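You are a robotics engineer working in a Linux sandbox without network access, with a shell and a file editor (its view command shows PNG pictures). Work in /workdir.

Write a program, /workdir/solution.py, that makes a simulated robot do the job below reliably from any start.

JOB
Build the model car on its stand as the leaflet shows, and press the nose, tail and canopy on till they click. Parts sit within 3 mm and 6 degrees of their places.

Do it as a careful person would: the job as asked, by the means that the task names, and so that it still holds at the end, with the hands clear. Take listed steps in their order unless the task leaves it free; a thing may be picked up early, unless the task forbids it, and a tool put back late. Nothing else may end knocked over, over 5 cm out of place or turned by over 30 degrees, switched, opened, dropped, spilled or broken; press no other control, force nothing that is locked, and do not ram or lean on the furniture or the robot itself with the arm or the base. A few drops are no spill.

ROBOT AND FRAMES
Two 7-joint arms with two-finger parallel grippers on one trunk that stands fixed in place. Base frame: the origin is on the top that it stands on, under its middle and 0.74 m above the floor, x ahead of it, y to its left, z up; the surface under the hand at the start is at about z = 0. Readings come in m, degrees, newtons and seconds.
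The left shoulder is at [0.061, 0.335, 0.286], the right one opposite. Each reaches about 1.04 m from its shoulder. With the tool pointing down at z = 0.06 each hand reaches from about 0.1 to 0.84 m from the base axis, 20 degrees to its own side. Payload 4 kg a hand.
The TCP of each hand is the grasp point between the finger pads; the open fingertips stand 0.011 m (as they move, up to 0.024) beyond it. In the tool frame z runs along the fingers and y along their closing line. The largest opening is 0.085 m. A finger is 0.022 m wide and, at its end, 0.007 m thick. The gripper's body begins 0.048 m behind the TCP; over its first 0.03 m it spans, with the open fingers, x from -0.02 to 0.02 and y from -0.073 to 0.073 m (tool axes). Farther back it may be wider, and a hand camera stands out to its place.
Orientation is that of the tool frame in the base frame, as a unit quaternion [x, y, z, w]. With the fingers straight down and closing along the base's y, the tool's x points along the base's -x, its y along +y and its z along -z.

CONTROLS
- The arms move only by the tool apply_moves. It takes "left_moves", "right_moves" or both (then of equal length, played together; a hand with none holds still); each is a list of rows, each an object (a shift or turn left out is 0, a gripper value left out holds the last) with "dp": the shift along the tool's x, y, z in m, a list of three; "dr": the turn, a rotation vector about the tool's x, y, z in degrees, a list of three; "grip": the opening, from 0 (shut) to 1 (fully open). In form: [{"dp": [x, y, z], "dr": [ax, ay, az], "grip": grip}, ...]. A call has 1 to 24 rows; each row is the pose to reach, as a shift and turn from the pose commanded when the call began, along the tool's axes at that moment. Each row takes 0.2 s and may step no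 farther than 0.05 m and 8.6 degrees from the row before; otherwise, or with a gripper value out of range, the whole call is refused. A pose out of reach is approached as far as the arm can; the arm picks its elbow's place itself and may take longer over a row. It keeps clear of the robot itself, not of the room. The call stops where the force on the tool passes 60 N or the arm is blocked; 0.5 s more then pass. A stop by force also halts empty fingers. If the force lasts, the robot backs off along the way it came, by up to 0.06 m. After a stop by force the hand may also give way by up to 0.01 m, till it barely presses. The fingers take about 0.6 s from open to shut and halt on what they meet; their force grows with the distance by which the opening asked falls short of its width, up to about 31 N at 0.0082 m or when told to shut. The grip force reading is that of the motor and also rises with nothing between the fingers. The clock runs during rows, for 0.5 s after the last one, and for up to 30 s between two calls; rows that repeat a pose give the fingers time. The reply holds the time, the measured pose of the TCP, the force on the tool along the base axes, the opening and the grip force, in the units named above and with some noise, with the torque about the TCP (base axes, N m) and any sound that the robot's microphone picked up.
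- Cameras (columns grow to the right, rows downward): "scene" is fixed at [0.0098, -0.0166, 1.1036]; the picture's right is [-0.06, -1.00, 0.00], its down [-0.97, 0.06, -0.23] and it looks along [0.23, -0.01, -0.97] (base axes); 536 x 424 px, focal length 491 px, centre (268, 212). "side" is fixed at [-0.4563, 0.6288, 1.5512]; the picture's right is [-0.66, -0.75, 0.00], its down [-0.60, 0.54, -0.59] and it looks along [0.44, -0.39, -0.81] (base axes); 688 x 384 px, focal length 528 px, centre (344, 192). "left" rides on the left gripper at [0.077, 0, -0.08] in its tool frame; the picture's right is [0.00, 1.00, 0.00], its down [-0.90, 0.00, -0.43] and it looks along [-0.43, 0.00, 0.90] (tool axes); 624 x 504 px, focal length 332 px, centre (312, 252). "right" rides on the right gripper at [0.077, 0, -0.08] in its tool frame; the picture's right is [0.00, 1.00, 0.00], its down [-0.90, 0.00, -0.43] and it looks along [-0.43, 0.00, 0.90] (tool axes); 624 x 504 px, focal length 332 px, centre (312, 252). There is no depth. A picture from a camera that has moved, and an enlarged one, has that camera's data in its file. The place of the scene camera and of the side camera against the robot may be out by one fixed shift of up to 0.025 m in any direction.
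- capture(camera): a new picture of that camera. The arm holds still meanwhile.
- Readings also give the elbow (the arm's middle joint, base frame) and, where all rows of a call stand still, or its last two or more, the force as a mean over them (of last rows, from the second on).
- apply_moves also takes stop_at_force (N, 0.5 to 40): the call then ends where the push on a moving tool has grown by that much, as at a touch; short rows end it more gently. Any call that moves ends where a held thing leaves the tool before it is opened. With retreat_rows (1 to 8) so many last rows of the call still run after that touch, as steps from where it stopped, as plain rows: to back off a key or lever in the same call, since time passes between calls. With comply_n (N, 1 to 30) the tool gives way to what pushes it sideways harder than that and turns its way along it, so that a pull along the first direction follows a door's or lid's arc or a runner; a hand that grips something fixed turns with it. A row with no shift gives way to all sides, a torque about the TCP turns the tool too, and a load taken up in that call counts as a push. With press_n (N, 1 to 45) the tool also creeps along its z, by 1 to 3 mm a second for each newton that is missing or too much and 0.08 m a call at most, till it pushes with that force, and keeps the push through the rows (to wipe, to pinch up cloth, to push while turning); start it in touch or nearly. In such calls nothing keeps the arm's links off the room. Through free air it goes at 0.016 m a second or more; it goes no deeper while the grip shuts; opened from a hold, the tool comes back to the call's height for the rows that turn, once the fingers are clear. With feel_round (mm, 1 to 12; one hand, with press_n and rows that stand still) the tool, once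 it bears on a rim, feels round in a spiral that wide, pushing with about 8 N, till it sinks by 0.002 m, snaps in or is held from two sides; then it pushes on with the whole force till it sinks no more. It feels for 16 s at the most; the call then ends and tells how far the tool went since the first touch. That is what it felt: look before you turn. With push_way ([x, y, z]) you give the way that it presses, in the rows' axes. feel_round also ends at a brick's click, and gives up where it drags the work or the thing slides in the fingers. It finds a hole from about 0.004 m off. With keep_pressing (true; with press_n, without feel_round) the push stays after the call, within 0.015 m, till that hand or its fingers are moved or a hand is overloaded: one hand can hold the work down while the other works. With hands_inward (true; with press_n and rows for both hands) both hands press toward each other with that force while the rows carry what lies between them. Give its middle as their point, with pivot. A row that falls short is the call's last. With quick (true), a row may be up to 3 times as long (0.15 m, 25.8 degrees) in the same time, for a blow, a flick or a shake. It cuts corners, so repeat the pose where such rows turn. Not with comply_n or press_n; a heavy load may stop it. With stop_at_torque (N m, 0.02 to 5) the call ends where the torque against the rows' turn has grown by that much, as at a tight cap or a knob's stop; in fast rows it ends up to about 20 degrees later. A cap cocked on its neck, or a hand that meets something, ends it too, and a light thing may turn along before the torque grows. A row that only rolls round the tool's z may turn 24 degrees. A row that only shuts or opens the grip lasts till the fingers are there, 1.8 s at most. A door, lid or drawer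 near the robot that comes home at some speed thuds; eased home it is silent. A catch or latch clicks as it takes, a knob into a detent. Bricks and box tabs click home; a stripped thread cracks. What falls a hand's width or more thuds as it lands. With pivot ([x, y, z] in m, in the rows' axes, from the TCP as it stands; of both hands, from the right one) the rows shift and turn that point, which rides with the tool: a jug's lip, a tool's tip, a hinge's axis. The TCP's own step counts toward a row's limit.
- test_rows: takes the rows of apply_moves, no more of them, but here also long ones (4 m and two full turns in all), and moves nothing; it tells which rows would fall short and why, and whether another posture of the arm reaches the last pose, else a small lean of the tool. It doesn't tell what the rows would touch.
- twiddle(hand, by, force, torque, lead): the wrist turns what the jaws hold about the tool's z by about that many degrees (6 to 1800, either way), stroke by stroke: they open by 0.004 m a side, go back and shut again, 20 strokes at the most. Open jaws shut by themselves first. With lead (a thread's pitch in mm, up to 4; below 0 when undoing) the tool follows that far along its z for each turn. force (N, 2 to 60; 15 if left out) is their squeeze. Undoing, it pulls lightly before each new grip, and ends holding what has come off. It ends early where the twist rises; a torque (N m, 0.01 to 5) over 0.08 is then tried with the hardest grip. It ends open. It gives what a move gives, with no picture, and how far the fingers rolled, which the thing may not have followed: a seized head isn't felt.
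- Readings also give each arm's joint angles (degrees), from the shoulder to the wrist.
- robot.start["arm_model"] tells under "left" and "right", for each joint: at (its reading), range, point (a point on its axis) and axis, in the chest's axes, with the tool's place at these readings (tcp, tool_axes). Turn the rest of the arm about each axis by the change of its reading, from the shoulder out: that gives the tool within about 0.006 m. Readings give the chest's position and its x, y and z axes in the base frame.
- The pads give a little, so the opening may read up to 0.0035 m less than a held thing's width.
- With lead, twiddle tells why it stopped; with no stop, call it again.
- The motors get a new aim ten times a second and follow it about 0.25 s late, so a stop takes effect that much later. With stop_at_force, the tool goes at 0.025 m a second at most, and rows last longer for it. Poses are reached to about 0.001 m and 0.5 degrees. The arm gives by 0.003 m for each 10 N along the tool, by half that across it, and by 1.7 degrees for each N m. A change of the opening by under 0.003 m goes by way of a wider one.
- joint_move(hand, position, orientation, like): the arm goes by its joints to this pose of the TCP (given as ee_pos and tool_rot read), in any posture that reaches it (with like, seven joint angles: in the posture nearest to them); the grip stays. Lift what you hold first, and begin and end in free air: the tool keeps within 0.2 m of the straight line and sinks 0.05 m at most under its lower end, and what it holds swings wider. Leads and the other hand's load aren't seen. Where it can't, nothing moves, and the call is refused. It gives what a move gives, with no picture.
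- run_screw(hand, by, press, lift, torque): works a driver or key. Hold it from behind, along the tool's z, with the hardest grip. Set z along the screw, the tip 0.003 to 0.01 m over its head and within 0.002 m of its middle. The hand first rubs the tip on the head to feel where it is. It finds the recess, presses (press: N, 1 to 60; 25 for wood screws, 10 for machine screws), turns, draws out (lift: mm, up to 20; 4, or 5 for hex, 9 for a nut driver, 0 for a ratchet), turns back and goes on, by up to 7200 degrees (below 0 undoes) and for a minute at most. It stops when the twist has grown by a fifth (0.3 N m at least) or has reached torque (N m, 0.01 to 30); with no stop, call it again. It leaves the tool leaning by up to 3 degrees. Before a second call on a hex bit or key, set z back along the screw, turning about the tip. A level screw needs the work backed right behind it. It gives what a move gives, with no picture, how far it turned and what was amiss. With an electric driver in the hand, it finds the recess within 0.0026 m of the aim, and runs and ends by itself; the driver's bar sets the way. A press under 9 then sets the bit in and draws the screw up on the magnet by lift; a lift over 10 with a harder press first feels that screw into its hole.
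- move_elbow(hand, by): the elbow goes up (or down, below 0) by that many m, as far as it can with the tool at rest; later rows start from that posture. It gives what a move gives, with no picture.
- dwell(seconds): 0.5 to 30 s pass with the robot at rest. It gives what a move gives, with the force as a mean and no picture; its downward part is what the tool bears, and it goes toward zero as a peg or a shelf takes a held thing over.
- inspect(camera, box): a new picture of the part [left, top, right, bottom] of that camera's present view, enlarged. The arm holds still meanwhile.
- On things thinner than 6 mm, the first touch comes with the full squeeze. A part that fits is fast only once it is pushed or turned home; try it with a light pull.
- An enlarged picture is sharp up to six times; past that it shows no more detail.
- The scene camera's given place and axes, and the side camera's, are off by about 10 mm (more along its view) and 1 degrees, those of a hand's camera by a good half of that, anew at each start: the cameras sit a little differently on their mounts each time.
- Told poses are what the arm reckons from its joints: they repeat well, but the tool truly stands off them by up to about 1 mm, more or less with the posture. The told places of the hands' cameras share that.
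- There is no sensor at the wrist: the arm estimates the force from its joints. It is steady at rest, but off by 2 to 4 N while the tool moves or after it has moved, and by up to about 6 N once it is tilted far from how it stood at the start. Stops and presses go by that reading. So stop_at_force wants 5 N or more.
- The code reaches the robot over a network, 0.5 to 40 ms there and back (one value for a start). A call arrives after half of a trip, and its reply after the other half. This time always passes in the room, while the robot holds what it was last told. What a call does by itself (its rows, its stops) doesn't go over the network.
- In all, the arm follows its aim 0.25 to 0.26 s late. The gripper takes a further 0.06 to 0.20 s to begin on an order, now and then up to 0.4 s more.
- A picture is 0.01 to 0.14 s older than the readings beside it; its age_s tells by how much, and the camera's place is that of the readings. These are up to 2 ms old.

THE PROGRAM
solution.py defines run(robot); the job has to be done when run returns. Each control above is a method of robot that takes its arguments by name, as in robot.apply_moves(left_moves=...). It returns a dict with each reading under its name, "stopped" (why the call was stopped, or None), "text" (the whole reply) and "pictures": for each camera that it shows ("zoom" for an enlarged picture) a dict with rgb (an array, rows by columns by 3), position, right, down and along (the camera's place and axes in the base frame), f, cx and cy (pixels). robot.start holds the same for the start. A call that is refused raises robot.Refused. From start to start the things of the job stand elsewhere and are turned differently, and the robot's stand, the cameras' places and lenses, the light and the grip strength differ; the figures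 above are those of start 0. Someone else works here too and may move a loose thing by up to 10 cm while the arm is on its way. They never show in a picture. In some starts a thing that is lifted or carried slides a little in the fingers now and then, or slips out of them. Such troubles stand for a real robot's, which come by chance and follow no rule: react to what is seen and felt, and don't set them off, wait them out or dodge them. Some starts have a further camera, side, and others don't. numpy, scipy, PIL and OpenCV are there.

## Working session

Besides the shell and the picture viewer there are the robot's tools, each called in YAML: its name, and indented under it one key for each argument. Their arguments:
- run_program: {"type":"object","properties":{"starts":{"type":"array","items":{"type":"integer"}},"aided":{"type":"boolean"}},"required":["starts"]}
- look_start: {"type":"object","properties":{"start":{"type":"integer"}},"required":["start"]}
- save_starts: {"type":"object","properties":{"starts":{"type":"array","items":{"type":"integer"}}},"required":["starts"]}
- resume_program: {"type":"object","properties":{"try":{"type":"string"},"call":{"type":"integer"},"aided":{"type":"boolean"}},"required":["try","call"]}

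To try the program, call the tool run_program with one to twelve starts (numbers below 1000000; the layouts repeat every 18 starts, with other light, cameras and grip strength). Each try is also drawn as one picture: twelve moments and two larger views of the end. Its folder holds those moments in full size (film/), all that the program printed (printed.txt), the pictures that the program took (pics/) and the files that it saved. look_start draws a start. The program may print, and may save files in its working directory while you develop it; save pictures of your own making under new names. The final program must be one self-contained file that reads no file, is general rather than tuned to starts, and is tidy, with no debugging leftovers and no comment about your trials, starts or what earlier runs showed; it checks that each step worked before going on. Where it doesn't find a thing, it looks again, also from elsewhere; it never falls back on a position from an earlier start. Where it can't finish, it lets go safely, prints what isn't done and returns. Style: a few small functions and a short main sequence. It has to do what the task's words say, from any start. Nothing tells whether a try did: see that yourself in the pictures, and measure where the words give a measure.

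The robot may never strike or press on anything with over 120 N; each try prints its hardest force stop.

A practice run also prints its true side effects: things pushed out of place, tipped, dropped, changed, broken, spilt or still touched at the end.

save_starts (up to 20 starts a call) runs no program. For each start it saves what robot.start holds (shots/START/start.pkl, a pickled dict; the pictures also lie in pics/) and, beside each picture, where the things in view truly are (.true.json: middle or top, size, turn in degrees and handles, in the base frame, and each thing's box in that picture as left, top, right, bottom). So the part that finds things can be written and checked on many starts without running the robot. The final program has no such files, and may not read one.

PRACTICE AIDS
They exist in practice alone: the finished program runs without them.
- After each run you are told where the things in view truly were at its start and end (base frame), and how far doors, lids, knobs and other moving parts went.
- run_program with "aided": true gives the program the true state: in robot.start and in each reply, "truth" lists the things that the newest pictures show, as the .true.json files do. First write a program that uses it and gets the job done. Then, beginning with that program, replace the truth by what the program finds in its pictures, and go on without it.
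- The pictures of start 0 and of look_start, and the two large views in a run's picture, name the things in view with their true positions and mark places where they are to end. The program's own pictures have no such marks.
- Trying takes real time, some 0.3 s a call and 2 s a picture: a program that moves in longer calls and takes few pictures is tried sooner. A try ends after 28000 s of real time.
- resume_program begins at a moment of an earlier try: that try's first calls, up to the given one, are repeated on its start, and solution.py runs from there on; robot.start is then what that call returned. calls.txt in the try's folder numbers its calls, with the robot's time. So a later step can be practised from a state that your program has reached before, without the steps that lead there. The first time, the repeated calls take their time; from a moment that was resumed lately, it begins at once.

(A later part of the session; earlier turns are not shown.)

run_program:
  starts: [102,103,104,105,106,107,108,109,110,111,112,113]

```text
start 102: the program ran to its end; ended at 826 s after 448 calls; force stops 0; side effects: none; picture: runs/030_start102/film.png
truly, at the start (base frame, m): wheel set middle [0.438, 0.449, 0.018], turned -93.0 degrees; model seat middle [0.447, 0.134, 0.027], turned 168.0 degrees; side panel middle [0.161, 0.187, 0.008], turned -80.0 degrees; wheel set middle [0.449, 0.045, 0.03], turned -59.0 degrees; model seat middle [0.447, 0.191, 0.027], turned -125.0 degrees; side panel middle [0.424, -0.388, 0.03], turned -118.0 degrees; battery block middle [0.267, 0.205, 0.017], turned -94.0 degrees; cabin floor middle [0.27, 0.391, 0.02], turned 113.0 degrees; dashboard middle [0.18, 0.391, 0.018], turned -110.0 degrees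; rear wing middle [0.436, -0.289, 0.021], turned -73.0 degrees; car nose middle [0.142, -0.006, 0.018], turned -1.0 degrees; car tail middle [0.214, -0.194, 0.033], turned 163.0 degrees; canopy middle [0.414, -0.177, 0.027], turned -16.0 degrees; chassis stand middle [0.305, 0.005, 0.04], turned -90.0 degrees; coupe board middle [0.345, 0.005, 0.008], turned -90.0 degrees; car leaflet middle [0.621, -0.014, 0.133], turned -90.0 degrees
truly, at the end (base frame, m): wheel set middle [0.305, 0.077, 0.046], turned 90.0 degrees; model seat middle [0.293, 0.018, 0.073], turned -90.0 degrees; side panel middle [0.267, 0.005, 0.058], turned -90.0 degrees; wheel set middle [0.305, -0.067, 0.046], turned -90.0 degrees; model seat middle [0.316, 0.019, 0.073], turned -90.0 degrees; side panel middle [0.343, 0.005, 0.058], turned 90.0 degrees; battery block middle [0.305, 0.005, 0.045], turned -90.0 degrees; cabin floor middle [0.305, 0.005, 0.058], turned -90.0 degrees; dashboard middle [0.305, -0.024, 0.068], turned -90.0 degrees; rear wing middle [0.305, 0.099, 0.084], turned -90.0 degrees; car nose middle [0.305, -0.074, 0.058], turned -90.0 degrees; car tail middle [0.305, 0.084, 0.061], turned -90.0 degrees; canopy middle [0.305, 0.005, 0.083], turned -91.0 degrees; green t-shirt middle [0.626, 0.379, 0.046], its own corners (two of the hem, then the upper outer ends) [[0.725, 0.337, 0.002], [0.693, 0.355, 0.002], [0.723, 0.419, 0.031], [0.722, 0.405, 0.004]], the middle of its top edge [0.568, 0.401, 0.079], 13% lying open; orange t-shirt middle [0.615, -0.352, 0.044], its own corners (two of the hem, then the upper outer ends) [[0.521, -0.36, 0.003], [0.626, -0.333, 0.002], [0.534, -0.481, 0.012], [0.546, -0.292, 0.001]], the middle of its top edge [0.725, -0.384, 0.004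], 12% lying open
Setback: the cabin floor slipped out of the fingers.
Setback: the seat is no longer there.
Setback: the tail slipped out of the fingers.
The car is built.

start 103: the program ran to its end; ended at 816 s after 436 calls; force stops 0; side effects: none; picture: runs/030_start103/film.png
truly, at the start (base frame, m): wheel set middle [0.456, 0.204, 0.03], turned 94.0 degrees; model seat middle [0.156, 0.283, 0.015], turned -78.0 degrees; side panel middle [0.456, 0.125, 0.03], turned -21.0 degrees; wheel set middle [0.139, 0.11, 0.018], turned 45.0 degrees; model seat middle [0.472, -0.062, 0.027], turned -66.0 degrees; side panel middle [0.207, -0.398, 0.03], turned -86.0 degrees; battery block middle [0.205, -0.005, 0.017], turned 77.0 degrees; cabin floor middle [0.245, 0.154, 0.02], turned -107.0 degrees; dashboard middle [0.42, 0.32, 0.017], turned -168.0 degrees; rear wing middle [0.426, -0.542, 0.009], turned -93.0 degrees; car nose middle [0.146, -0.19, 0.018], turned 64.0 degrees; car tail middle [0.331, -0.298, 0.033], turned -161.0 degrees; canopy middle [0.446, -0.31, 0.027], turned -66.0 degrees; orange t-shirt middle [0.615, -0.452, 0.044], its own corners (two of the hem, then the upper outer ends) [[0.521, -0.46, 0.003], [0.626, -0.433, 0.002], [0.534, -0.581, 0.012], [0.546, -0.392, 0.001]], the middle of its top edge [0.725, -0.484, 0.004], 12% lying open; car leaflet middle [0.624, -0.074, 0.133], turned -91.0 degrees; chassis stand middle [0.305, -0.095, 0.04], turned -90.0 degrees
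truly, at the end (base frame, m): wheel set middle [0.305, -0.167, 0.046], turned -90.0 degrees; model seat middle [0.293, -0.082, 0.073], turned -90.0 degrees; side panel middle [0.343, -0.095, 0.058], turned 90.0 degrees; wheel set middle [0.304, -0.023, 0.046], turned -90.0 degrees; model seat middle [0.316, -0.082, 0.073], turned -90.0 degrees; side panel middle [0.267, -0.095, 0.058], turned -90.0 degrees; battery block middle [0.305, -0.095, 0.045], turned 90.0 degrees; cabin floor middle [0.305, -0.095, 0.058], turned -90.0 degrees; dashboard middle [0.305, -0.125, 0.068], turned -90.0 degrees; rear wing middle [0.305, -0.001, 0.084], turned 90.0 degrees; car nose middle [0.305, -0.174, 0.058], turned -90.0 degrees; car tail middle [0.305, -0.016, 0.061], turned -90.0 degrees; canopy middle [0.305, -0.095, 0.083], turned -90.0 degrees; green t-shirt middle [0.626, 0.279, 0.046], its own corners (two of the hem, then the upper outer ends) [[0.725, 0.237, 0.002], [0.693, 0.255, 0.002], [0.723, 0.319, 0.031], [0.722, 0.305, 0.004]], the middle of its top edge [0.568, 0.301, 0.079], 13% lying open; orange t-shirt middle [0.615, -0.452, 0.044], its own corners (two of the hem, then the upper outer ends) [[0.521, -0.46, 0.003], [0.626, -0.433, 0.002], [0.534, -0.581, 0.012], [0.546, -0.392, 0.001]], the middle of its top edge [0.725, -0.484, 0.004], 12% lying open
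Setback: the wheel set is no longer there.
The car is built.

start 104: the program ran to its end; ended at 775 s after 426 calls; force stops 0; side effects: none; picture: runs/030_start104/film.png
truly, at the start (base frame, m): wheel set middle [0.39, 0.374, 0.024], turned -6.0 degrees; model seat middle [0.466, 0.208, 0.027], turned 15.0 degrees; side panel middle [0.458, 0.051, 0.03], turned 8.0 degrees; wheel set middle [0.151, 0.325, 0.018], turned 154.0 degrees; model seat middle [0.285, 0.295, 0.027], turned 61.0 degrees; side panel middle [0.436, -0.027, 0.03], turned -12.0 degrees; battery block middle [0.456, 0.403, 0.017], turned -9.0 degrees; cabin floor middle [0.289, 0.415, 0.017], turned 55.0 degrees; dashboard middle [0.237, 0.187, 0.022], turned -177.0 degrees; rear wing middle [0.401, -0.347, 0.021], turned -166.0 degrees; car nose middle [0.145, -0.021, 0.018], turned 49.0 degrees; car tail middle [0.437, -0.107, 0.033], turned -98.0 degrees; canopy middle [0.293, -0.297, 0.027], turned -19.0 degrees; chassis stand middle [0.305, 0.005, 0.04], turned -90.0 degrees; green t-shirt middle [0.627, 0.379, 0.046], its own corners (two of the hem, then the upper outer ends) [[0.725, 0.336, 0.002], [0.693, 0.355, 0.002], [0.724, 0.419, 0.031], [0.723, 0.405, 0.004]], the middle of its top edge [0.568, 0.4, 0.079], 13% lying open; coupe board middle [0.345, 0.005, 0.008], turned -90.0 degrees
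truly, at the end (base frame, m): wheel set middle [0.305, -0.068, 0.046], turned 90.0 degrees; model seat middle [0.293, 0.017, 0.073], turned -90.0 degrees; side panel middle [0.343, 0.005, 0.058], turned 90.0 degrees; wheel set middle [0.305, 0.076, 0.046], turned 90.0 degrees; model seat middle [0.317, 0.017, 0.073], turned -89.0 degrees; side panel middle [0.267, 0.004, 0.058], turned -90.0 degrees; battery block middle [0.305, 0.004, 0.045], turned 90.0 degrees; cabin floor middle [0.305, 0.004, 0.058], turned -90.0 degrees; dashboard middle [0.305, -0.025, 0.068], turned -89.0 degrees; rear wing middle [0.305, 0.098, 0.084], turned 90.0 degrees; car nose middle [0.305, -0.074, 0.058], turned -91.0 degrees; car tail middle [0.305, 0.084, 0.061], turned -90.0 degrees; canopy middle [0.305, 0.005, 0.083], turned -90.0 degrees; orange t-shirt middle [0.615, -0.352, 0.044], its own corners (two of the hem, then the upper outer ends) [[0.521, -0.36, 0.003], [0.625, -0.333, 0.002], [0.534, -0.481, 0.012], [0.546, -0.293, 0.001]], the middle of its top edge [0.725, -0.384, 0.004], 12% lying open; green t-shirt middle [0.627, 0.379, 0.046], its own corners (two of the hem, then the upper outer ends) [[0.725, 0.336, 0.002], [0.693, 0.355, 0.002], [0.723, 0.419, 0.031], [0.723, 0.405, 0.004]], the middle of its top edge [0.568, 0.4, 0.079], 13% lying open
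Setback: the battery block was not caught.
Setback: the battery block slipped out of the fingers.
Setback: the seat slipped out of the fingers.
The car is built.

start 105: the program ran to its end; ended at 770 s after 399 calls; force stops 1, the hardest at 60 N; side effects: none; picture: runs/030_start105/film.png
truly, at the start (base frame, m): wheel set middle [0.398, 0.422, 0.024], turned -168.0 degrees; model seat middle [0.208, -0.143, 0.027], turned -140.0 degrees; side panel middle [0.449, 0.191, 0.03], turned 110.0 degrees; wheel set middle [0.135, 0.253, 0.018], turned 94.0 degrees; model seat middle [0.388, 0.167, 0.027], turned -90.0 degrees; side panel middle [0.476, -0.029, 0.03], turned -117.0 degrees; battery block middle [0.198, 0.188, 0.017], turned 88.0 degrees; cabin floor middle [0.32, 0.325, 0.02], turned -90.0 degrees; dashboard middle [0.252, 0.375, 0.022], turned 15.0 degrees; rear wing middle [0.491, -0.389, 0.016], turned 180.0 degrees; car nose middle [0.162, -0.034, 0.024], turned -129.0 degrees; car tail middle [0.457, -0.263, 0.033], turned 48.0 degrees; canopy middle [0.263, -0.253, 0.027], turned 88.0 degrees; car leaflet middle [0.627, 0.019, 0.133], turned -90.0 degrees; chassis stand middle [0.305, 0.005, 0.04], turned -90.0 degrees; coupe board middle [0.345, 0.005, 0.008], turned -90.0 degrees
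truly, at the end (base frame, m): wheel set middle [0.305, -0.067, 0.046], turned -90.0 degrees; model seat middle [0.316, 0.019, 0.073], turned -90.0 degrees; side panel middle [0.267, 0.005, 0.058], turned -90.0 degrees; wheel set middle [0.305, 0.077, 0.046], turned 90.0 degrees; model seat middle [0.293, 0.019, 0.073], turned -91.0 degrees; side panel middle [0.343, 0.005, 0.058], turned 90.0 degrees; battery block middle [0.305, 0.005, 0.045], turned 90.0 degrees; cabin floor middle [0.305, 0.006, 0.058], turned -90.0 degrees; dashboard middle [0.305, -0.024, 0.068], turned -90.0 degrees; rear wing middle [0.305, 0.099, 0.084], turned 90.0 degrees; car nose middle [0.305, -0.074, 0.058], turned -90.0 degrees; car tail middle [0.305, 0.084, 0.061], turned -91.0 degrees; canopy middle [0.305, 0.005, 0.083], turned -90.0 degrees; green t-shirt middle [0.626, 0.379, 0.046], its own corners (two of the hem, then the upper outer ends) [[0.725, 0.337, 0.002], [0.693, 0.355, 0.002], [0.723, 0.419, 0.031], [0.722, 0.405, 0.004]], the middle of its top edge [0.568, 0.401, 0.079], 13% lying open; orange t-shirt middle [0.615, -0.352, 0.044], its own corners (two of the hem, then the upper outer ends) [[0.521, -0.36, 0.003], [0.626, -0.333, 0.002], [0.534, -0.481, 0.012], [0.546, -0.292, 0.001]], the middle of its top edge [0.725, -0.384, 0.004], 12% lying open
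Setback: the cabin floor is no longer there.
Setback: stopped in row 11 (right hand): the force on the tool passed its limit at 60 N (the readings are from after the stop); the commanded pose is now the measured one.
The car is built.

start 106: the program ran to its end; ended at 795 s after 423 calls; force stops 0; side effects: none; picture: runs/030_start106/film.png
truly, at the start (base frame, m): wheel set middle [0.453, 0.294, 0.029], turned 36.0 degrees; model seat middle [0.419, -0.068, 0.027], turned 81.0 degrees; side panel middle [0.475, 0.077, 0.03], turned -81.0 degrees; wheel set middle [0.333, 0.278, 0.03], turned 16.0 degrees; model seat middle [0.169, 0.334, 0.015], turned 28.0 degrees; side panel middle [0.404, -0.176, 0.03], turned 168.0 degrees; battery block middle [0.482, 0.195, 0.017], turned 117.0 degrees; cabin floor middle [0.31, 0.396, 0.02], turned 119.0 degrees; dashboard middle [0.155, 0.237, 0.01], turned 73.0 degrees; rear wing middle [0.464, -0.407, 0.016], turned 131.0 degrees; car nose middle [0.24, -0.188, 0.03], turned 32.0 degrees; car tail middle [0.462, -0.308, 0.033], turned -79.0 degrees; canopy middle [0.223, -0.315, 0.027], turned -13.0 degrees; green t-shirt middle [0.626, 0.379, 0.046], its own corners (two of the hem, then the upper outer ends) [[0.725, 0.337, 0.002], [0.693, 0.355, 0.002], [0.723, 0.419, 0.031], [0.722, 0.405, 0.004]], the middle of its top edge [0.568, 0.401, 0.079], 13% lying open; orange t-shirt middle [0.615, -0.352, 0.044], its own corners (two of the hem, then the upper outer ends) [[0.521, -0.36, 0.003], [0.626, -0.333, 0.002], [0.534, -0.481, 0.012], [0.546, -0.292, 0.001]], the middle of its top edge [0.725, -0.384, 0.004], 12% lying open; car leaflet middle [0.628, 0.015, 0.133], turned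 -89.0 degrees
truly, at the end (base frame, m): wheel set middle [0.305, -0.066, 0.046], turned -90.0 degrees; model seat middle [0.316, 0.02, 0.073], turned -90.0 degrees; side panel middle [0.343, 0.005, 0.058], turned 90.0 degrees; wheel set middle [0.305, 0.078, 0.046], turned 90.0 degrees; model seat middle [0.294, 0.019, 0.073], turned -90.0 degrees; side panel middle [0.267, 0.006, 0.058], turned -90.0 degrees; battery block middle [0.305, 0.005, 0.045], turned -90.0 degrees; cabin floor middle [0.305, 0.006, 0.058], turned -90.0 degrees; dashboard middle [0.305, -0.024, 0.068], turned -90.0 degrees; rear wing middle [0.305, 0.099, 0.084], turned -90.0 degrees; car nose middle [0.305, -0.073, 0.058], turned -90.0 degrees; car tail middle [0.305, 0.085, 0.061], turned -90.0 degrees; canopy middle [0.305, 0.006, 0.083], turned -90.0 degrees; green t-shirt middle [0.626, 0.379, 0.046], its own corners (two of the hem, then the upper outer ends) [[0.725, 0.337, 0.002], [0.693, 0.355, 0.002], [0.723, 0.419, 0.031], [0.722, 0.405, 0.004]], the middle of its top edge [0.568, 0.401, 0.079], 13% lying open; orange t-shirt middle [0.615, -0.352, 0.044], its own corners (two of the hem, then the upper outer ends) [[0.521, -0.36, 0.003], [0.626, -0.333, 0.002], [0.534, -0.481, 0.012], [0.546, -0.292, 0.001]], the middle of its top edge [0.725, -0.384, 0.004], 12% lying open
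The car is built.

start 107: the program ran to its end; ended at 796 s after 432 calls; force stops 0; side effects: none; picture: runs/030_start107/film.png
truly, at the start (base frame, m): wheel set middle [0.45, 0.255, 0.03], turned -90.0 degrees; model seat middle [0.457, -0.095, 0.027], turned 55.0 degrees; side panel middle [0.152, 0.081, 0.008], turned 80.0 degrees; wheel set middle [0.354, 0.297, 0.024], turned 7.0 degrees; model seat middle [0.17, 0.169, 0.009], turned 67.0 degrees; side panel middle [0.29, -0.247, 0.03], turned 179.0 degrees; battery block middle [0.414, -0.03, 0.017], turned -99.0 degrees; cabin floor middle [0.252, 0.3, 0.02], turned -17.0 degrees; dashboard middle [0.146, -0.062, 0.01], turned 88.0 degrees; rear wing middle [0.434, -0.523, 0.009], turned 38.0 degrees; car nose middle [0.168, -0.374, 0.025], turned 72.0 degrees; car tail middle [0.372, -0.395, 0.033], turned 75.0 degrees; canopy middle [0.206, -0.475, 0.026], turned 14.0 degrees; car leaflet middle [0.628, -0.073, 0.133], turned -91.0 degrees; orange t-shirt middle [0.615, -0.452, 0.044], its own corners (two of the hem, then the upper outer ends) [[0.521, -0.46, 0.003], [0.626, -0.433, 0.002], [0.534, -0.581, 0.012], [0.546, -0.392, 0.001]], the middle of its top edge [0.725, -0.484, 0.004], 12% lying open; chassis stand middle [0.305, -0.095, 0.04], turned -90.0 degrees
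truly, at the end (base frame, m): wheel set middle [0.306, -0.167, 0.046], turned -90.0 degrees; model seat middle [0.317, -0.082, 0.073], turned -90.0 degrees; side panel middle [0.267, -0.095, 0.058], turned -90.0 degrees; wheel set middle [0.305, -0.023, 0.046], turned -90.0 degrees; model seat middle [0.294, -0.082, 0.073], turned -91.0 degrees; side panel middle [0.343, -0.095, 0.058], turned 90.0 degrees; battery block middle [0.305, -0.095, 0.045], turned -90.0 degrees; cabin floor middle [0.305, -0.096, 0.058], turned -90.0 degrees; dashboard middle [0.306, -0.125, 0.068], turned -90.0 degrees; rear wing middle [0.305, -0.002, 0.084], turned -90.0 degrees; car nose middle [0.305, -0.174, 0.058], turned -90.0 degrees; car tail middle [0.305, -0.016, 0.061], turned -90.0 degrees; canopy middle [0.305, -0.095, 0.083], turned -90.0 degrees; green t-shirt middle [0.626, 0.279, 0.046], its own corners (two of the hem, then the upper outer ends) [[0.725, 0.237, 0.002], [0.693, 0.255, 0.002], [0.723, 0.319, 0.031], [0.722, 0.305, 0.004]], the middle of its top edge [0.568, 0.301, 0.079], 13% lying open; orange t-shirt middle [0.615, -0.452, 0.044], its own corners (two of the hem, then the upper outer ends) [[0.521, -0.46, 0.003], [0.626, -0.433, 0.002], [0.534, -0.581, 0.012], [0.546, -0.392, 0.001]], the middle of its top edge [0.725, -0.484, 0.004], 12% lying open
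The car is built.

start 108: the program ran to its end; ended at 874 s after 468 calls; force stops 0; side effects: none; picture: runs/030_start108/film.png
truly, at the start (base frame, m): wheel set middle [0.213, 0.174, 0.024], turned 70.0 degrees; model seat middle [0.414, -0.031, 0.027], turned -96.0 degrees; side panel middle [0.457, -0.156, 0.03], turned -144.0 degrees; wheel set middle [0.319, 0.339, 0.018], turned 87.0 degrees; model seat middle [0.167, -0.194, 0.009], turned 66.0 degrees; side panel middle [0.148, -0.065, 0.018], turned -115.0 degrees; battery block middle [0.456, 0.071, 0.017], turned 100.0 degrees; cabin floor middle [0.381, 0.094, 0.02], turned -87.0 degrees; dashboard middle [0.143, 0.008, 0.01], turned 99.0 degrees; rear wing middle [0.383, -0.425, 0.021], turned 111.0 degrees; car nose middle [0.208, -0.319, 0.03], turned 84.0 degrees; car tail middle [0.434, -0.526, 0.027], turned 94.0 degrees; canopy middle [0.207, -0.424, 0.027], turned -101.0 degrees; orange t-shirt middle [0.615, -0.452, 0.044], its own corners (two of the hem, then the upper outer ends) [[0.521, -0.46, 0.003], [0.626, -0.433, 0.002], [0.534, -0.581, 0.012], [0.546, -0.392, 0.001]], the middle of its top edge [0.725, -0.484, 0.004], 12% lying open; car leaflet middle [0.624, -0.053, 0.133], turned -92.0 degrees; chassis stand middle [0.305, -0.095, 0.04], turned -90.0 degrees
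truly, at the end (base frame, m): wheel set middle [0.305, -0.166, 0.046], turned 90.0 degrees; model seat middle [0.316, -0.081, 0.073], turned -90.0 degrees; side panel middle [0.343, -0.094, 0.058], turned 90.0 degrees; wheel set middle [0.305, -0.022, 0.046], turned 90.0 degrees; model seat middle [0.293, -0.08, 0.073], turned -90.0 degrees; side panel middle [0.267, -0.094, 0.058], turned -90.0 degrees; battery block middle [0.305, -0.094, 0.045], turned 90.0 degrees; cabin floor middle [0.305, -0.094, 0.058], turned -90.0 degrees; dashboard middle [0.305, -0.124, 0.068], turned -90.0 degrees; rear wing middle [0.305, -0.001, 0.084], turned 90.0 degrees; car nose middle [0.305, -0.173, 0.058], turned -90.0 degrees; car tail middle [0.305, -0.015, 0.061], turned -90.0 degrees; canopy middle [0.305, -0.094, 0.083], turned -90.0 degrees; green t-shirt middle [0.626, 0.279, 0.046], its own corners (two of the hem, then the upper outer ends) [[0.725, 0.237, 0.002], [0.693, 0.255, 0.002], [0.723, 0.319, 0.031], [0.722, 0.305, 0.004]], the middle of its top edge [0.568, 0.301, 0.079], 13% lying open; orange t-shirt middle [0.615, -0.452, 0.044], its own corners (two of the hem, then the upper outer ends) [[0.521, -0.46, 0.003], [0.626, -0.433, 0.002], [0.534, -0.581, 0.012], [0.546, -0.392, 0.001]], the middle of its top edge [0.725, -0.484, 0.004], 12% lying open
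The car is built.

start 109: the program ran to its end; ended at 679 s after 376 calls; force stops 0; side effects: none; picture: runs/030_start109/film.png
truly, at the start (base frame, m): wheel set middle [0.425, 0.311, 0.029], turned -90.0 degrees; model seat middle [0.414, 0.232, 0.027], turned -123.0 degrees; side panel middle [0.362, -0.194, 0.03], turned 0.0 degrees; wheel set middle [0.288, 0.47, 0.018], turned 62.0 degrees; model seat middle [0.377, 0.387, 0.015], turned 167.0 degrees; side panel middle [0.436, -0.024, 0.03], turned 163.0 degrees; battery block middle [0.451, 0.373, 0.012], turned 57.0 degrees; cabin floor middle [0.431, 0.122, 0.02], turned -170.0 degrees; dashboard middle [0.327, 0.203, 0.022], turned 14.0 degrees; rear wing middle [0.41, -0.348, 0.021], turned -170.0 degrees; car nose middle [0.176, -0.135, 0.026], turned 19.0 degrees; car tail middle [0.183, -0.281, 0.029], turned 178.0 degrees; canopy middle [0.214, -0.419, 0.025], turned 84.0 degrees; car leaflet middle [0.634, -0.008, 0.133], turned -90.0 degrees; chassis stand middle [0.305, -0.045, 0.04], turned -90.0 degrees; coupe board middle [0.345, -0.045, 0.008], turned -90.0 degrees
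truly, at the end (base frame, m): wheel set middle [0.305, -0.117, 0.046], turned 90.0 degrees; model seat middle [0.293, -0.031, 0.073], turned -90.0 degrees; side panel middle [0.267, -0.045, 0.058], turned -90.0 degrees; wheel set middle [0.305, 0.027, 0.046], turned 90.0 degrees; model seat middle [0.316, -0.031, 0.073], turned -90.0 degrees; side panel middle [0.343, -0.045, 0.058], turned 90.0 degrees; battery block middle [0.305, -0.045, 0.045], turned -90.0 degrees; cabin floor middle [0.305, -0.045, 0.058], turned -90.0 degrees; dashboard middle [0.305, -0.074, 0.068], turned -90.0 degrees; rear wing middle [0.305, 0.049, 0.084], turned -90.0 degrees; car nose middle [0.305, -0.124, 0.058], turned -90.0 degrees; car tail middle [0.305, 0.034, 0.061], turned -90.0 degrees; canopy middle [0.305, -0.045, 0.083], turned -90.0 degrees; orange t-shirt middle [0.615, -0.402, 0.044], its own corners (two of the hem, then the upper outer ends) [[0.521, -0.41, 0.003], [0.626, -0.383, 0.002], [0.534, -0.531, 0.012], [0.546, -0.342, 0.001]], the middle of its top edge [0.725, -0.434, 0.004], 12% lying open; green t-shirt middle [0.626, 0.329, 0.046], its own corners (two of the hem, then the upper outer ends) [[0.725, 0.287, 0.002], [0.693, 0.305, 0.002], [0.723, 0.369, 0.031], [0.722, 0.355, 0.004]], the middle of its top edge [0.568, 0.351, 0.079], 13% lying open
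The car is built.

start 110: the program ran to its end; ended at 936 s after 482 calls; force stops 0; side effects: none; picture: runs/030_start110/film.png
truly, at the start (base frame, m): wheel set middle [0.428, 0.521, 0.024], turned -165.0 degrees; model seat middle [0.478, 0.384, 0.027], turned 168.0 degrees; side panel middle [0.472, 0.156, 0.03], turned 76.0 degrees; wheel set middle [0.301, 0.402, 0.03], turned 6.0 degrees; model seat middle [0.166, 0.288, 0.014], turned 13.0 degrees; side panel middle [0.167, 0.001, 0.018], turned 106.0 degrees; battery block middle [0.327, 0.549, 0.005], turned 128.0 degrees; cabin floor middle [0.153, 0.404, 0.008], turned 103.0 degrees; dashboard middle [0.164, 0.183, 0.01], turned -93.0 degrees; rear wing middle [0.332, -0.21, 0.021], turned -160.0 degrees; car nose middle [0.227, -0.123, 0.03], turned 178.0 degrees; car tail middle [0.454, -0.151, 0.033], turned 39.0 degrees; canopy middle [0.208, -0.236, 0.027], turned 162.0 degrees; chassis stand middle [0.305, 0.105, 0.04], turned -90.0 degrees; coupe board middle [0.345, 0.105, 0.008], turned -90.0 degrees; green t-shirt middle [0.627, 0.479, 0.046], its own corners (two of the hem, then the upper outer ends) [[0.725, 0.436, 0.002], [0.693, 0.455, 0.002], [0.724, 0.519, 0.031], [0.723, 0.505, 0.004]], the middle of its top edge [0.568, 0.5, 0.079], 13% lying open
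truly, at the end (base frame, m): wheel set middle [0.305, 0.033, 0.046], turned -90.0 degrees; model seat middle [0.317, 0.118, 0.073], turned -90.0 degrees; side panel middle [0.267, 0.105, 0.058], turned -90.0 degrees; wheel set middle [0.305, 0.177, 0.046], turned -90.0 degrees; model seat middle [0.294, 0.118, 0.073], turned -87.0 degrees; side panel middle [0.343, 0.105, 0.058], turned 90.0 degrees; battery block middle [0.305, 0.105, 0.045], turned -90.0 degrees; cabin floor middle [0.305, 0.105, 0.058], turned -90.0 degrees; dashboard middle [0.305, 0.075, 0.068], turned -90.0 degrees; rear wing middle [0.305, 0.199, 0.084], turned -90.0 degrees; car nose middle [0.305, 0.026, 0.058], turned -90.0 degrees; car tail middle [0.305, 0.184, 0.061], turned -90.0 degrees; canopy middle [0.305, 0.105, 0.083], turned -90.0 degrees; green t-shirt middle [0.627, 0.479, 0.046], its own corners (two of the hem, then the upper outer ends) [[0.725, 0.436, 0.002], [0.693, 0.455, 0.002], [0.724, 0.519, 0.031], [0.723, 0.505, 0.004]], the middle of its top edge [0.568, 0.5, 0.079], 13% lying open; orange t-shirt middle [0.615, -0.252, 0.044], its own corners (two of the hem, then the upper outer ends) [[0.521, -0.26, 0.003], [0.625, -0.233, 0.002], [0.534, -0.381, 0.012], [0.546, -0.193, 0.001]], the middle of its top edge [0.725, -0.284, 0.004], 12% lying open
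Setback: the side panel slipped out of the fingers.
Setback: the side panel cannot be gripped where it lies.
Setback: the tail slipped out of the fingers.
The car is built.

start 111: the program ran to its end; ended at 926 s after 480 calls; force stops 0; side effects: none; picture: runs/030_start111/film.png
truly, at the start (base frame, m): wheel set middle [0.152, 0.374, 0.018], turned 165.0 degrees; model seat middle [0.139, 0.275, 0.015], turned 1.0 degrees; side panel middle [0.154, -0.052, 0.018], turned -53.0 degrees; wheel set middle [0.344, 0.341, 0.03], turned -167.0 degrees; model seat middle [0.147, 0.034, 0.015], turned -76.0 degrees; side panel middle [0.466, 0.121, 0.03], turned -94.0 degrees; battery block middle [0.359, 0.175, 0.017], turned -180.0 degrees; cabin floor middle [0.259, 0.353, 0.02], turned 103.0 degrees; dashboard middle [0.134, 0.198, 0.01], turned -164.0 degrees; rear wing middle [0.453, -0.327, 0.021], turned -80.0 degrees; car nose middle [0.368, -0.42, 0.026], turned 138.0 degrees; car tail middle [0.346, -0.212, 0.033], turned 167.0 degrees; canopy middle [0.21, -0.279, 0.027], turned -24.0 degrees; car leaflet middle [0.619, -0.019, 0.133], turned -91.0 degrees; green t-shirt middle [0.627, 0.379, 0.046], its own corners (two of the hem, then the upper outer ends) [[0.725, 0.336, 0.002], [0.693, 0.355, 0.002], [0.724, 0.419, 0.031], [0.723, 0.405, 0.004]], the middle of its top edge [0.568, 0.4, 0.079], 13% lying open; chassis stand middle [0.305, 0.005, 0.04], turned -90.0 degrees
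truly, at the end (base frame, m): wheel set middle [0.305, 0.077, 0.046], turned -90.0 degrees; model seat middle [0.294, 0.018, 0.073], turned -90.0 degrees; side panel middle [0.343, 0.005, 0.058], turned 90.0 degrees; wheel set middle [0.305, -0.067, 0.046], turned -90.0 degrees; model seat middle [0.317, 0.018, 0.073], turned -90.0 degrees; side panel middle [0.267, 0.005, 0.058], turned -90.0 degrees; battery block middle [0.305, 0.005, 0.045], turned 90.0 degrees; cabin floor middle [0.305, 0.005, 0.058], turned -90.0 degrees; dashboard middle [0.305, -0.025, 0.068], turned -90.0 degrees; rear wing middle [0.305, 0.099, 0.084], turned -90.0 degrees; car nose middle [0.305, -0.074, 0.058], turned -90.0 degrees; car tail middle [0.305, 0.084, 0.061], turned -90.0 degrees; canopy middle [0.305, 0.005, 0.083], turned -90.0 degrees; green t-shirt middle [0.627, 0.379, 0.046], its own corners (two of the hem, then the upper outer ends) [[0.725, 0.336, 0.002], [0.693, 0.355, 0.002], [0.724, 0.419, 0.031], [0.723, 0.405, 0.004]], the middle of its top edge [0.568, 0.4, 0.079], 13% lying open; orange t-shirt middle [0.615, -0.352, 0.044], its own corners (two of the hem, then the upper outer ends) [[0.521, -0.36, 0.003], [0.625, -0.333, 0.002], [0.534, -0.481, 0.012], [0.546, -0.293, 0.001]], the middle of its top edge [0.725, -0.384, 0.004], 12% lying open
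Setback: the wheel set is no longer there.
Setback: the side panel slipped out of the fingers.
Setback: the side panel slipped out of the fingers.
Setback: the side panel lies otherwise.
The car is built.

start 112: the program ran to its end; ended at 749 s after 422 calls; force stops 0; side effects: none; picture: runs/030_start112/film.png
truly, at the start (base frame, m): wheel set middle [0.419, 0.253, 0.018], turned -38.0 degrees; model seat middle [0.4, 0.006, 0.027], turned 109.0 degrees; side panel middle [0.322, -0.01, 0.03], turned -19.0 degrees; wheel set middle [0.205, -0.098, 0.03], turned -177.0 degrees; model seat middle [0.32, 0.119, 0.027], turned 146.0 degrees; side panel middle [0.162, -0.406, 0.024], turned 45.0 degrees; battery block middle [0.116, -0.098, 0.005], turned -49.0 degrees; cabin floor middle [0.26, 0.214, 0.018], turned 109.0 degrees; dashboard middle [0.341, 0.2, 0.022], turned 171.0 degrees; rear wing middle [0.444, -0.252, 0.021], turned 103.0 degrees; car nose middle [0.443, -0.578, 0.03], turned -174.0 degrees; car tail middle [0.389, -0.454, 0.033], turned -90.0 degrees; canopy middle [0.28, -0.403, 0.027], turned -120.0 degrees; orange t-shirt middle [0.615, -0.552, 0.044], its own corners (two of the hem, then the upper outer ends) [[0.521, -0.56, 0.003], [0.625, -0.533, 0.002], [0.534, -0.681, 0.012], [0.546, -0.493, 0.001]], the middle of its top edge [0.725, -0.584, 0.004], 12% lying open; car leaflet middle [0.629, -0.202, 0.133], turned -91.0 degrees; chassis stand middle [0.305, -0.195, 0.04], turned -90.0 degrees
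truly, at the end (base frame, m): wheel set middle [0.305, -0.123, 0.046], turned 90.0 degrees; model seat middle [0.317, -0.182, 0.073], turned -90.0 degrees; side panel middle [0.343, -0.195, 0.058], turned 90.0 degrees; wheel set middle [0.304, -0.267, 0.046], turned 90.0 degrees; model seat middle [0.294, -0.182, 0.073], turned -90.0 degrees; side panel middle [0.267, -0.195, 0.058], turned -90.0 degrees; battery block middle [0.305, -0.195, 0.045], turned -90.0 degrees; cabin floor middle [0.305, -0.195, 0.058], turned -90.0 degrees; dashboard middle [0.305, -0.225, 0.068], turned -89.0 degrees; rear wing middle [0.305, -0.101, 0.084], turned 90.0 degrees; car nose middle [0.305, -0.274, 0.058], turned -90.0 degrees; car tail middle [0.305, -0.116, 0.061], turned -90.0 degrees; canopy middle [0.305, -0.195, 0.083], turned -90.0 degrees; green t-shirt middle [0.627, 0.179, 0.046], its own corners (two of the hem, then the upper outer ends) [[0.725, 0.136, 0.002], [0.693, 0.155, 0.002], [0.724, 0.219, 0.031], [0.723, 0.205, 0.004]], the middle of its top edge [0.568, 0.2, 0.079], 13% lying open; orange t-shirt middle [0.615, -0.552, 0.044], its own corners (two of the hem, then the upper outer ends) [[0.521, -0.56, 0.003], [0.625, -0.533, 0.002], [0.534, -0.681, 0.012], [0.546, -0.493, 0.001]], the middle of its top edge [0.725, -0.584, 0.004], 12% lying open
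Setback: the cabin floor was not caught.
Setback: the right arm refused: it found no way there; nothing moved.
The car is built.

start 113: the program ran to its end; ended at 847 s after 469 calls; force stops 0; side effects: none; picture: runs/030_start113/film.png
truly, at the start (base frame, m): wheel set middle [0.463, 0.328, 0.024], turned -154.0 degrees; model seat middle [0.202, 0.119, 0.027], turned 16.0 degrees; side panel middle [0.285, 0.101, 0.03], turned 67.0 degrees; wheel set middle [0.397, 0.208, 0.03], turned 89.0 degrees; model seat middle [0.372, 0.339, 0.009], turned -7.0 degrees; side panel middle [0.428, -0.158, 0.03], turned -129.0 degrees; battery block middle [0.463, 0.124, 0.017], turned 38.0 degrees; cabin floor middle [0.204, 0.196, 0.02], turned -7.0 degrees; dashboard middle [0.163, 0.008, 0.01], turned -160.0 degrees; rear wing middle [0.417, -0.285, 0.021], turned 75.0 degrees; car nose middle [0.389, -0.394, 0.03], turned -159.0 degrees; car tail middle [0.314, -0.515, 0.029], turned -176.0 degrees; canopy middle [0.151, -0.124, 0.015], turned 106.0 degrees; car leaflet middle [0.62, -0.095, 0.133], turned -90.0 degrees; chassis stand middle [0.305, -0.095, 0.04], turned -90.0 degrees; coupe board middle [0.345, -0.095, 0.008], turned -90.0 degrees
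truly, at the end (base frame, m): wheel set middle [0.305, -0.167, 0.046], turned 90.0 degrees; model seat middle [0.316, -0.082, 0.073], turned -90.0 degrees; side panel middle [0.267, -0.095, 0.058], turned -90.0 degrees; wheel set middle [0.305, -0.023, 0.046], turned -90.0 degrees; model seat middle [0.293, -0.082, 0.073], turned -89.0 degrees; side panel middle [0.343, -0.095, 0.058], turned 90.0 degrees; battery block middle [0.305, -0.095, 0.045], turned 90.0 degrees; cabin floor middle [0.305, -0.095, 0.058], turned -90.0 degrees; dashboard middle [0.305, -0.125, 0.068], turned -90.0 degrees; rear wing middle [0.305, -0.001, 0.084], turned -90.0 degrees; car nose middle [0.305, -0.174, 0.058], turned -90.0 degrees; car tail middle [0.305, -0.016, 0.061], turned -90.0 degrees; canopy middle [0.305, -0.095, 0.083], turned -90.0 degrees; green t-shirt middle [0.626, 0.279, 0.046], its own corners (two of the hem, then the upper outer ends) [[0.725, 0.237, 0.002], [0.693, 0.255, 0.002], [0.723, 0.319, 0.031], [0.722, 0.305, 0.004]], the middle of its top edge [0.568, 0.301, 0.079], 13% lying open; orange t-shirt middle [0.615, -0.452, 0.044], its own corners (two of the hem, then the upper outer ends) [[0.521, -0.46, 0.003], [0.626, -0.433, 0.002], [0.534, -0.581, 0.012], [0.546, -0.392, 0.001]], the middle of its top edge [0.725, -0.484, 0.004], 12% lying open
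Setback: the battery block slipped out of the fingers.
Setback: the side panel slipped out of the fingers.
Setback: the rear wing was not caught.
The car is built.
```

```bash
cd /workdir; head -5 runs/030_start105/calls.txt | cut -c1-300; grep -n -i "limit\|60 N" runs/030_start105/calls.txt | cut -c1-400; ls runs/030_start105 runs/030_start105/pics | head -20; ls runs/030_start105/pics | wc -l
```

```text
1 5.5 s apply_moves
2 6.6 s apply_moves
3 12.0 s apply_moves
4 13.2 s apply_moves
5 13.2 s capture
runs/030_start105:
calls.txt
film
film.png
pics
printed.txt
solution.py

runs/030_start105/pics:
000_left.json
000_left.png
000_right.json
000_right.png
000_scene.json
000_scene.png
000_side.json
000_side.png
007_right.json
007_right.png
009_zoom.json
322
```

```bash
cd /workdir; cat runs/030_start105/pics/009_zoom.json; python3 - <<'E'
import re
L=[l.split() for l in open('runs/030_start105/calls.txt')]
s=''
prev=0
for l in L:
    t=float(l[1]); s+={'apply_moves':'m','capture':'C','inspect':'i','joint_move':'J'}.get(l[3],l[3])+(f'{t-prev:.0f}' if l[3] in('apply_moves','joint_move') else '')
    if int(l[0])%25==0: s+=f' <{l[0]} {t:.0f}s\n'
    prev=t
print(s)
E
```

```text
{"position": [0.3889, 0.0059, 0.3302], "right": [-0.0005, -1.0, -0.0004], "down": [-0.9029, 0.0002, 0.4299], "along": [-0.4299, 0.0005, -0.9029], "f": 452.9, "cx": 313.4, "cy": 343.3, "age_s": 0.037}m6m1m5m1Cm2iCm2im3im3im5im4im6Ciiiii <25 102s
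m5Ciiiiim7m4Cm2iCm2im3im3im5im4im6C <50 148s
iiiiim3Ciim6im3m3m1m2im6m4iim2m2iim2 <75 203s
m2m2m2m2iim6m2im2m3m1m2im3iim2m2iim2m2m1m3 <100 241s
m2iim4m5im3m3m1m2im3iim2m2iim2m2m1m2m1ii <125 277s
m3J10m2im3m3m2m5m2Ciim2Cim23m3Cim4im2m3m2m2 <150 350s
im3iim2m2iim2m2m1m3m1iim5m5im2m3m1m2im3i <175 387s
im2m1iim2m2m1m2m2iim6m1m3im2m3m1m2im2iim2 <200 425s
m2iim2m2m1m3m2iim4im3m3m1m2im4iim2m2iim2 <225 460s
m2m1m2m1iim8im7m3m1m2im6m1iim2m2iim2m2m1m2 <250 508s
m2iim6m2im6m3m1m2im6m2iim2m3iim2m2m1m2m2i <275 551s
im5im7m3m2m2im3iim3m2iim2m2m1m3m1iim2m2m3 <300 596s
m2m2m2iim6m5im5m3m2m2im5iim2m2iim2m2m1m2m1 <325 644s
iim2m2m3m2m2m2m2iim6m5im3m3m2m2im6m1iim3m2 <350 690s
iim2m2m1m2m1iim4m2m3m2m2m2iim5m4im3m3m1m2i <375 732s
m4iim3m2iim2m2m1m2m2iim2m2m3m2m2m2m2iim5
```

View /workdir/runs/030_start105/film.png

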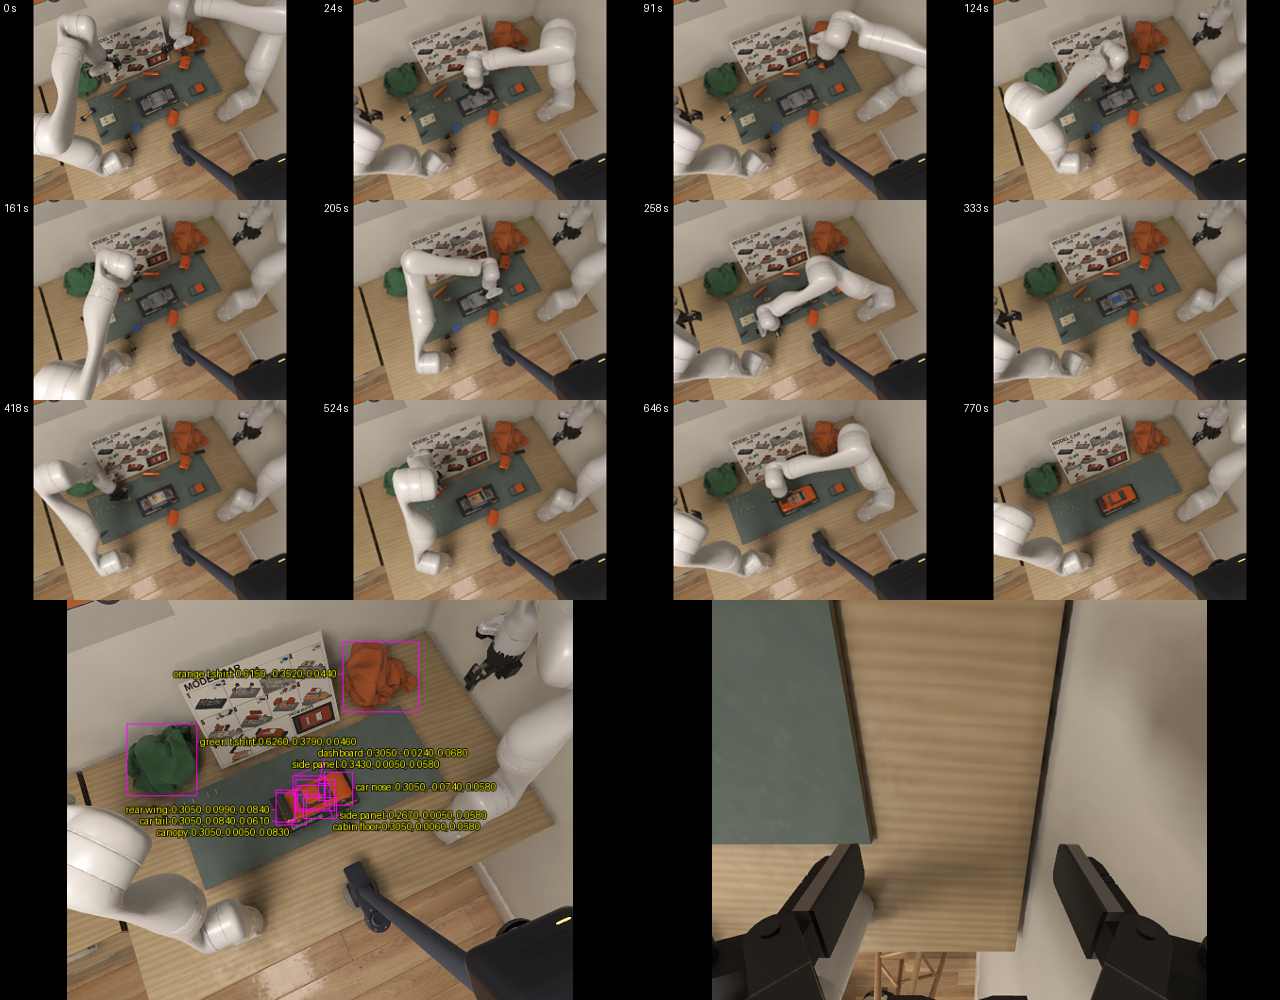

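```bash
cd /workdir; cp solution.py dev/final_030.py; cat > dev/peek.py <<'E'
def run(robot):
    print(robot.start['text'])
    for c in ('scene','side','right'):
        try: robot.capture(camera=c)
        except Exception as e: print(e)
E
cp dev/peek.py solution.py
```

```text
(no output)
```

resume_program:
  try: "030_start105"
  call: 131
  aided: true

```text
start 105: the program ran to its end; ended at 298 s after 3 calls; force stops 1, the hardest at 60 N; side effects: none; picture: runs/031_start105/film.png
truly, at the start (base frame, m): wheel set middle [0.398, 0.422, 0.024], turned -168.0 degrees; model seat middle [0.208, -0.143, 0.027], turned -140.0 degrees; side panel middle [0.449, 0.191, 0.03], turned 110.0 degrees; wheel set middle [0.135, 0.253, 0.018], turned 94.0 degrees; model seat middle [0.388, 0.167, 0.027], turned -90.0 degrees; side panel middle [0.476, -0.029, 0.03], turned -117.0 degrees; battery block middle [0.198, 0.188, 0.017], turned 88.0 degrees; cabin floor middle [0.32, 0.325, 0.02], turned -90.0 degrees; dashboard middle [0.252, 0.375, 0.022], turned 15.0 degrees; rear wing middle [0.491, -0.389, 0.016], turned 180.0 degrees; car nose middle [0.162, -0.034, 0.024], turned -129.0 degrees; car tail middle [0.457, -0.263, 0.033], turned 48.0 degrees; canopy middle [0.263, -0.253, 0.027], turned 88.0 degrees; car leaflet middle [0.627, 0.019, 0.133], turned -90.0 degrees; chassis stand middle [0.305, 0.005, 0.04], turned -90.0 degrees; coupe board middle [0.345, 0.005, 0.008], turned -90.0 degrees
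truly, at the end (base frame, m): wheel set middle [0.305, -0.067, 0.046], turned -90.0 degrees; model seat middle [0.208, -0.143, 0.027], turned -140.0 degrees; side panel middle [0.449, 0.191, 0.03], turned 110.0 degrees; wheel set middle [0.305, 0.077, 0.046], turned 90.0 degrees; model seat middle [0.388, 0.167, 0.027], turned -90.0 degrees; side panel middle [0.476, -0.029, 0.03], turned -117.0 degrees; battery block middle [0.305, 0.005, 0.045], turned 90.0 degrees; cabin floor middle [0.32, 0.325, 0.02], turned -90.0 degrees; dashboard middle [0.252, 0.375, 0.022], turned 15.0 degrees; rear wing middle [0.491, -0.389, 0.016], turned 180.0 degrees; car nose middle [0.162, -0.034, 0.024], turned -129.0 degrees; car tail middle [0.457, -0.263, 0.033], turned 48.0 degrees; canopy middle [0.263, -0.253, 0.027], turned 88.0 degrees; green t-shirt middle [0.626, 0.379, 0.046], its own corners (two of the hem, then the upper outer ends) [[0.725, 0.337, 0.002], [0.693, 0.355, 0.002], [0.723, 0.419, 0.031], [0.722, 0.405, 0.004]], the middle of its top edge [0.568, 0.401, 0.079], 13% lying open
time_s: 297.5
left_ee_pos: [0.35, 0.5348, 0.2512]
left_tool_rot: [1.0, -0.001, 0.001, -0.001]
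left_force: [0.0, 0.3, 0.7]
left_ft_torque: [-0.09, -0.03, 0.14]
left_width: 0.0852
left_finger_force: 0.1
left_joint angles: [-42.6, 10.3, -8.5, 106.2, 1.8, 63.5, 33.6]
left_elbow: [0.1111, 0.384, 0.6998]
right_ee_pos: [-0.0113, -0.5769, 0.2054]
right_tool_rot: [0.292, 0.955, -0.036, 0.03]
right_force: [0.0, 0.9, 2.1]
right_ft_torque: [0.07, 0.22, 0.1]
right_width: 0.0852
right_finger_force: 0.0
right_joint angles: [-112.1, -1.7, -1.1, 129.6, -5.0, 48.5, -99.8]
right_elbow: [0.0598, -0.316, 0.7061]
right joints allow a turn about the tool's z of: [70.0, -270.0]
chest position: [0.0002, -0.0, 0.2859]
chest axes: [[1.0, 0.0001, 0.0], [-0.0001, 1.0, 0.0], [0.0, 0.0, 1.0]]
stops so far: 1, the hardest at 60 N
stopped in row 11 (right hand): the force on the tool passed its limit at 60 N (the readings are from after the stop); the commanded pose is now the measured one
```

```bash
cd /workdir; ls runs/030_start105/pics | grep png | sed -n 1,30p | tr '\n' ' '; ls runs/031_start105/pics | tail -8 | tr '\n' ' '; ls runs/030_start105/pics | grep -E "^1[23].*png" | tr '\n' ' '; cat dev/mont.py
```

```text
000_left.png 000_right.png 000_scene.png 000_side.png 007_right.png 009_zoom.png 010_right.png 013_zoom.png 015_zoom.png 018_zoom.png 021_zoom.png 023_zoom.png 026_right.png 027_zoom.png 028_zoom.png 030_zoom.png 031_zoom.png 033_zoom.png 036_right.png 037_zoom.png 038_zoom.png 040_zoom.png 041_zoom.png 042_zoom.png 046_left.png 049_zoom.png 050_left.png 052_zoom.png 054_zoom.png 057_zoom.png 159_scene.json 159_scene.png 160_side.json 160_side.png 161_right.json 161_right.png 125_zoom.png 126_zoom.png 129_zoom.png 135_zoom.png 137_zoom.png 138_zoom.png import sys, cv2, numpy as np
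def mont(ims, cols, out, scale=1.0, labels=None):
    ims=[cv2.imread(i) if isinstance(i,str) else i for i in ims]
    ims=[cv2.resize(i,None,fx=scale,fy=scale,interpolation=cv2.INTER_AREA if scale<1 else cv2.INTER_CUBIC) for i in ims]
    h=max(i.shape[0] for i in ims); w=max(i.shape[1] for i in ims)
    rows=-(-len(ims)//cols)
    M=np.zeros((rows*h,cols*w,3),np.uint8)
    for k,i in enumerate(ims):
        i=i.copy()
        if labels: cv2.putText(i,str(labels[k]),(3,14),0,0.5,(0,255,255),1,cv2.LINE_AA)
        M[k//cols*h:k//cols*h+i.shape[0],k%cols*w:k%cols*w+i.shape[1]]=i
    cv2.imwrite(out,M)
if __name__=='__main__':
    mont(sys.argv[4:],int(sys.argv[2]),sys.argv[1],float(sys.argv[3]),[a.split('/')[-1] for a in sys.argv[4:]])
```

```bash
cd /workdir; P=runs/030_start105/pics; python3 dev/mont.py v/a.png 4 0.55 $P/036_right.png $P/037_zoom.png $P/038_zoom.png $P/040_zoom.png $P/041_zoom.png $P/042_zoom.png $(ls $P/15[5-8]_zoom.png | tail -1) runs/031_start105/pics/160_side.png; ls $P/15*png
```

```text
runs/030_start105/pics/150_zoom.png
runs/030_start105/pics/155_zoom.png
```

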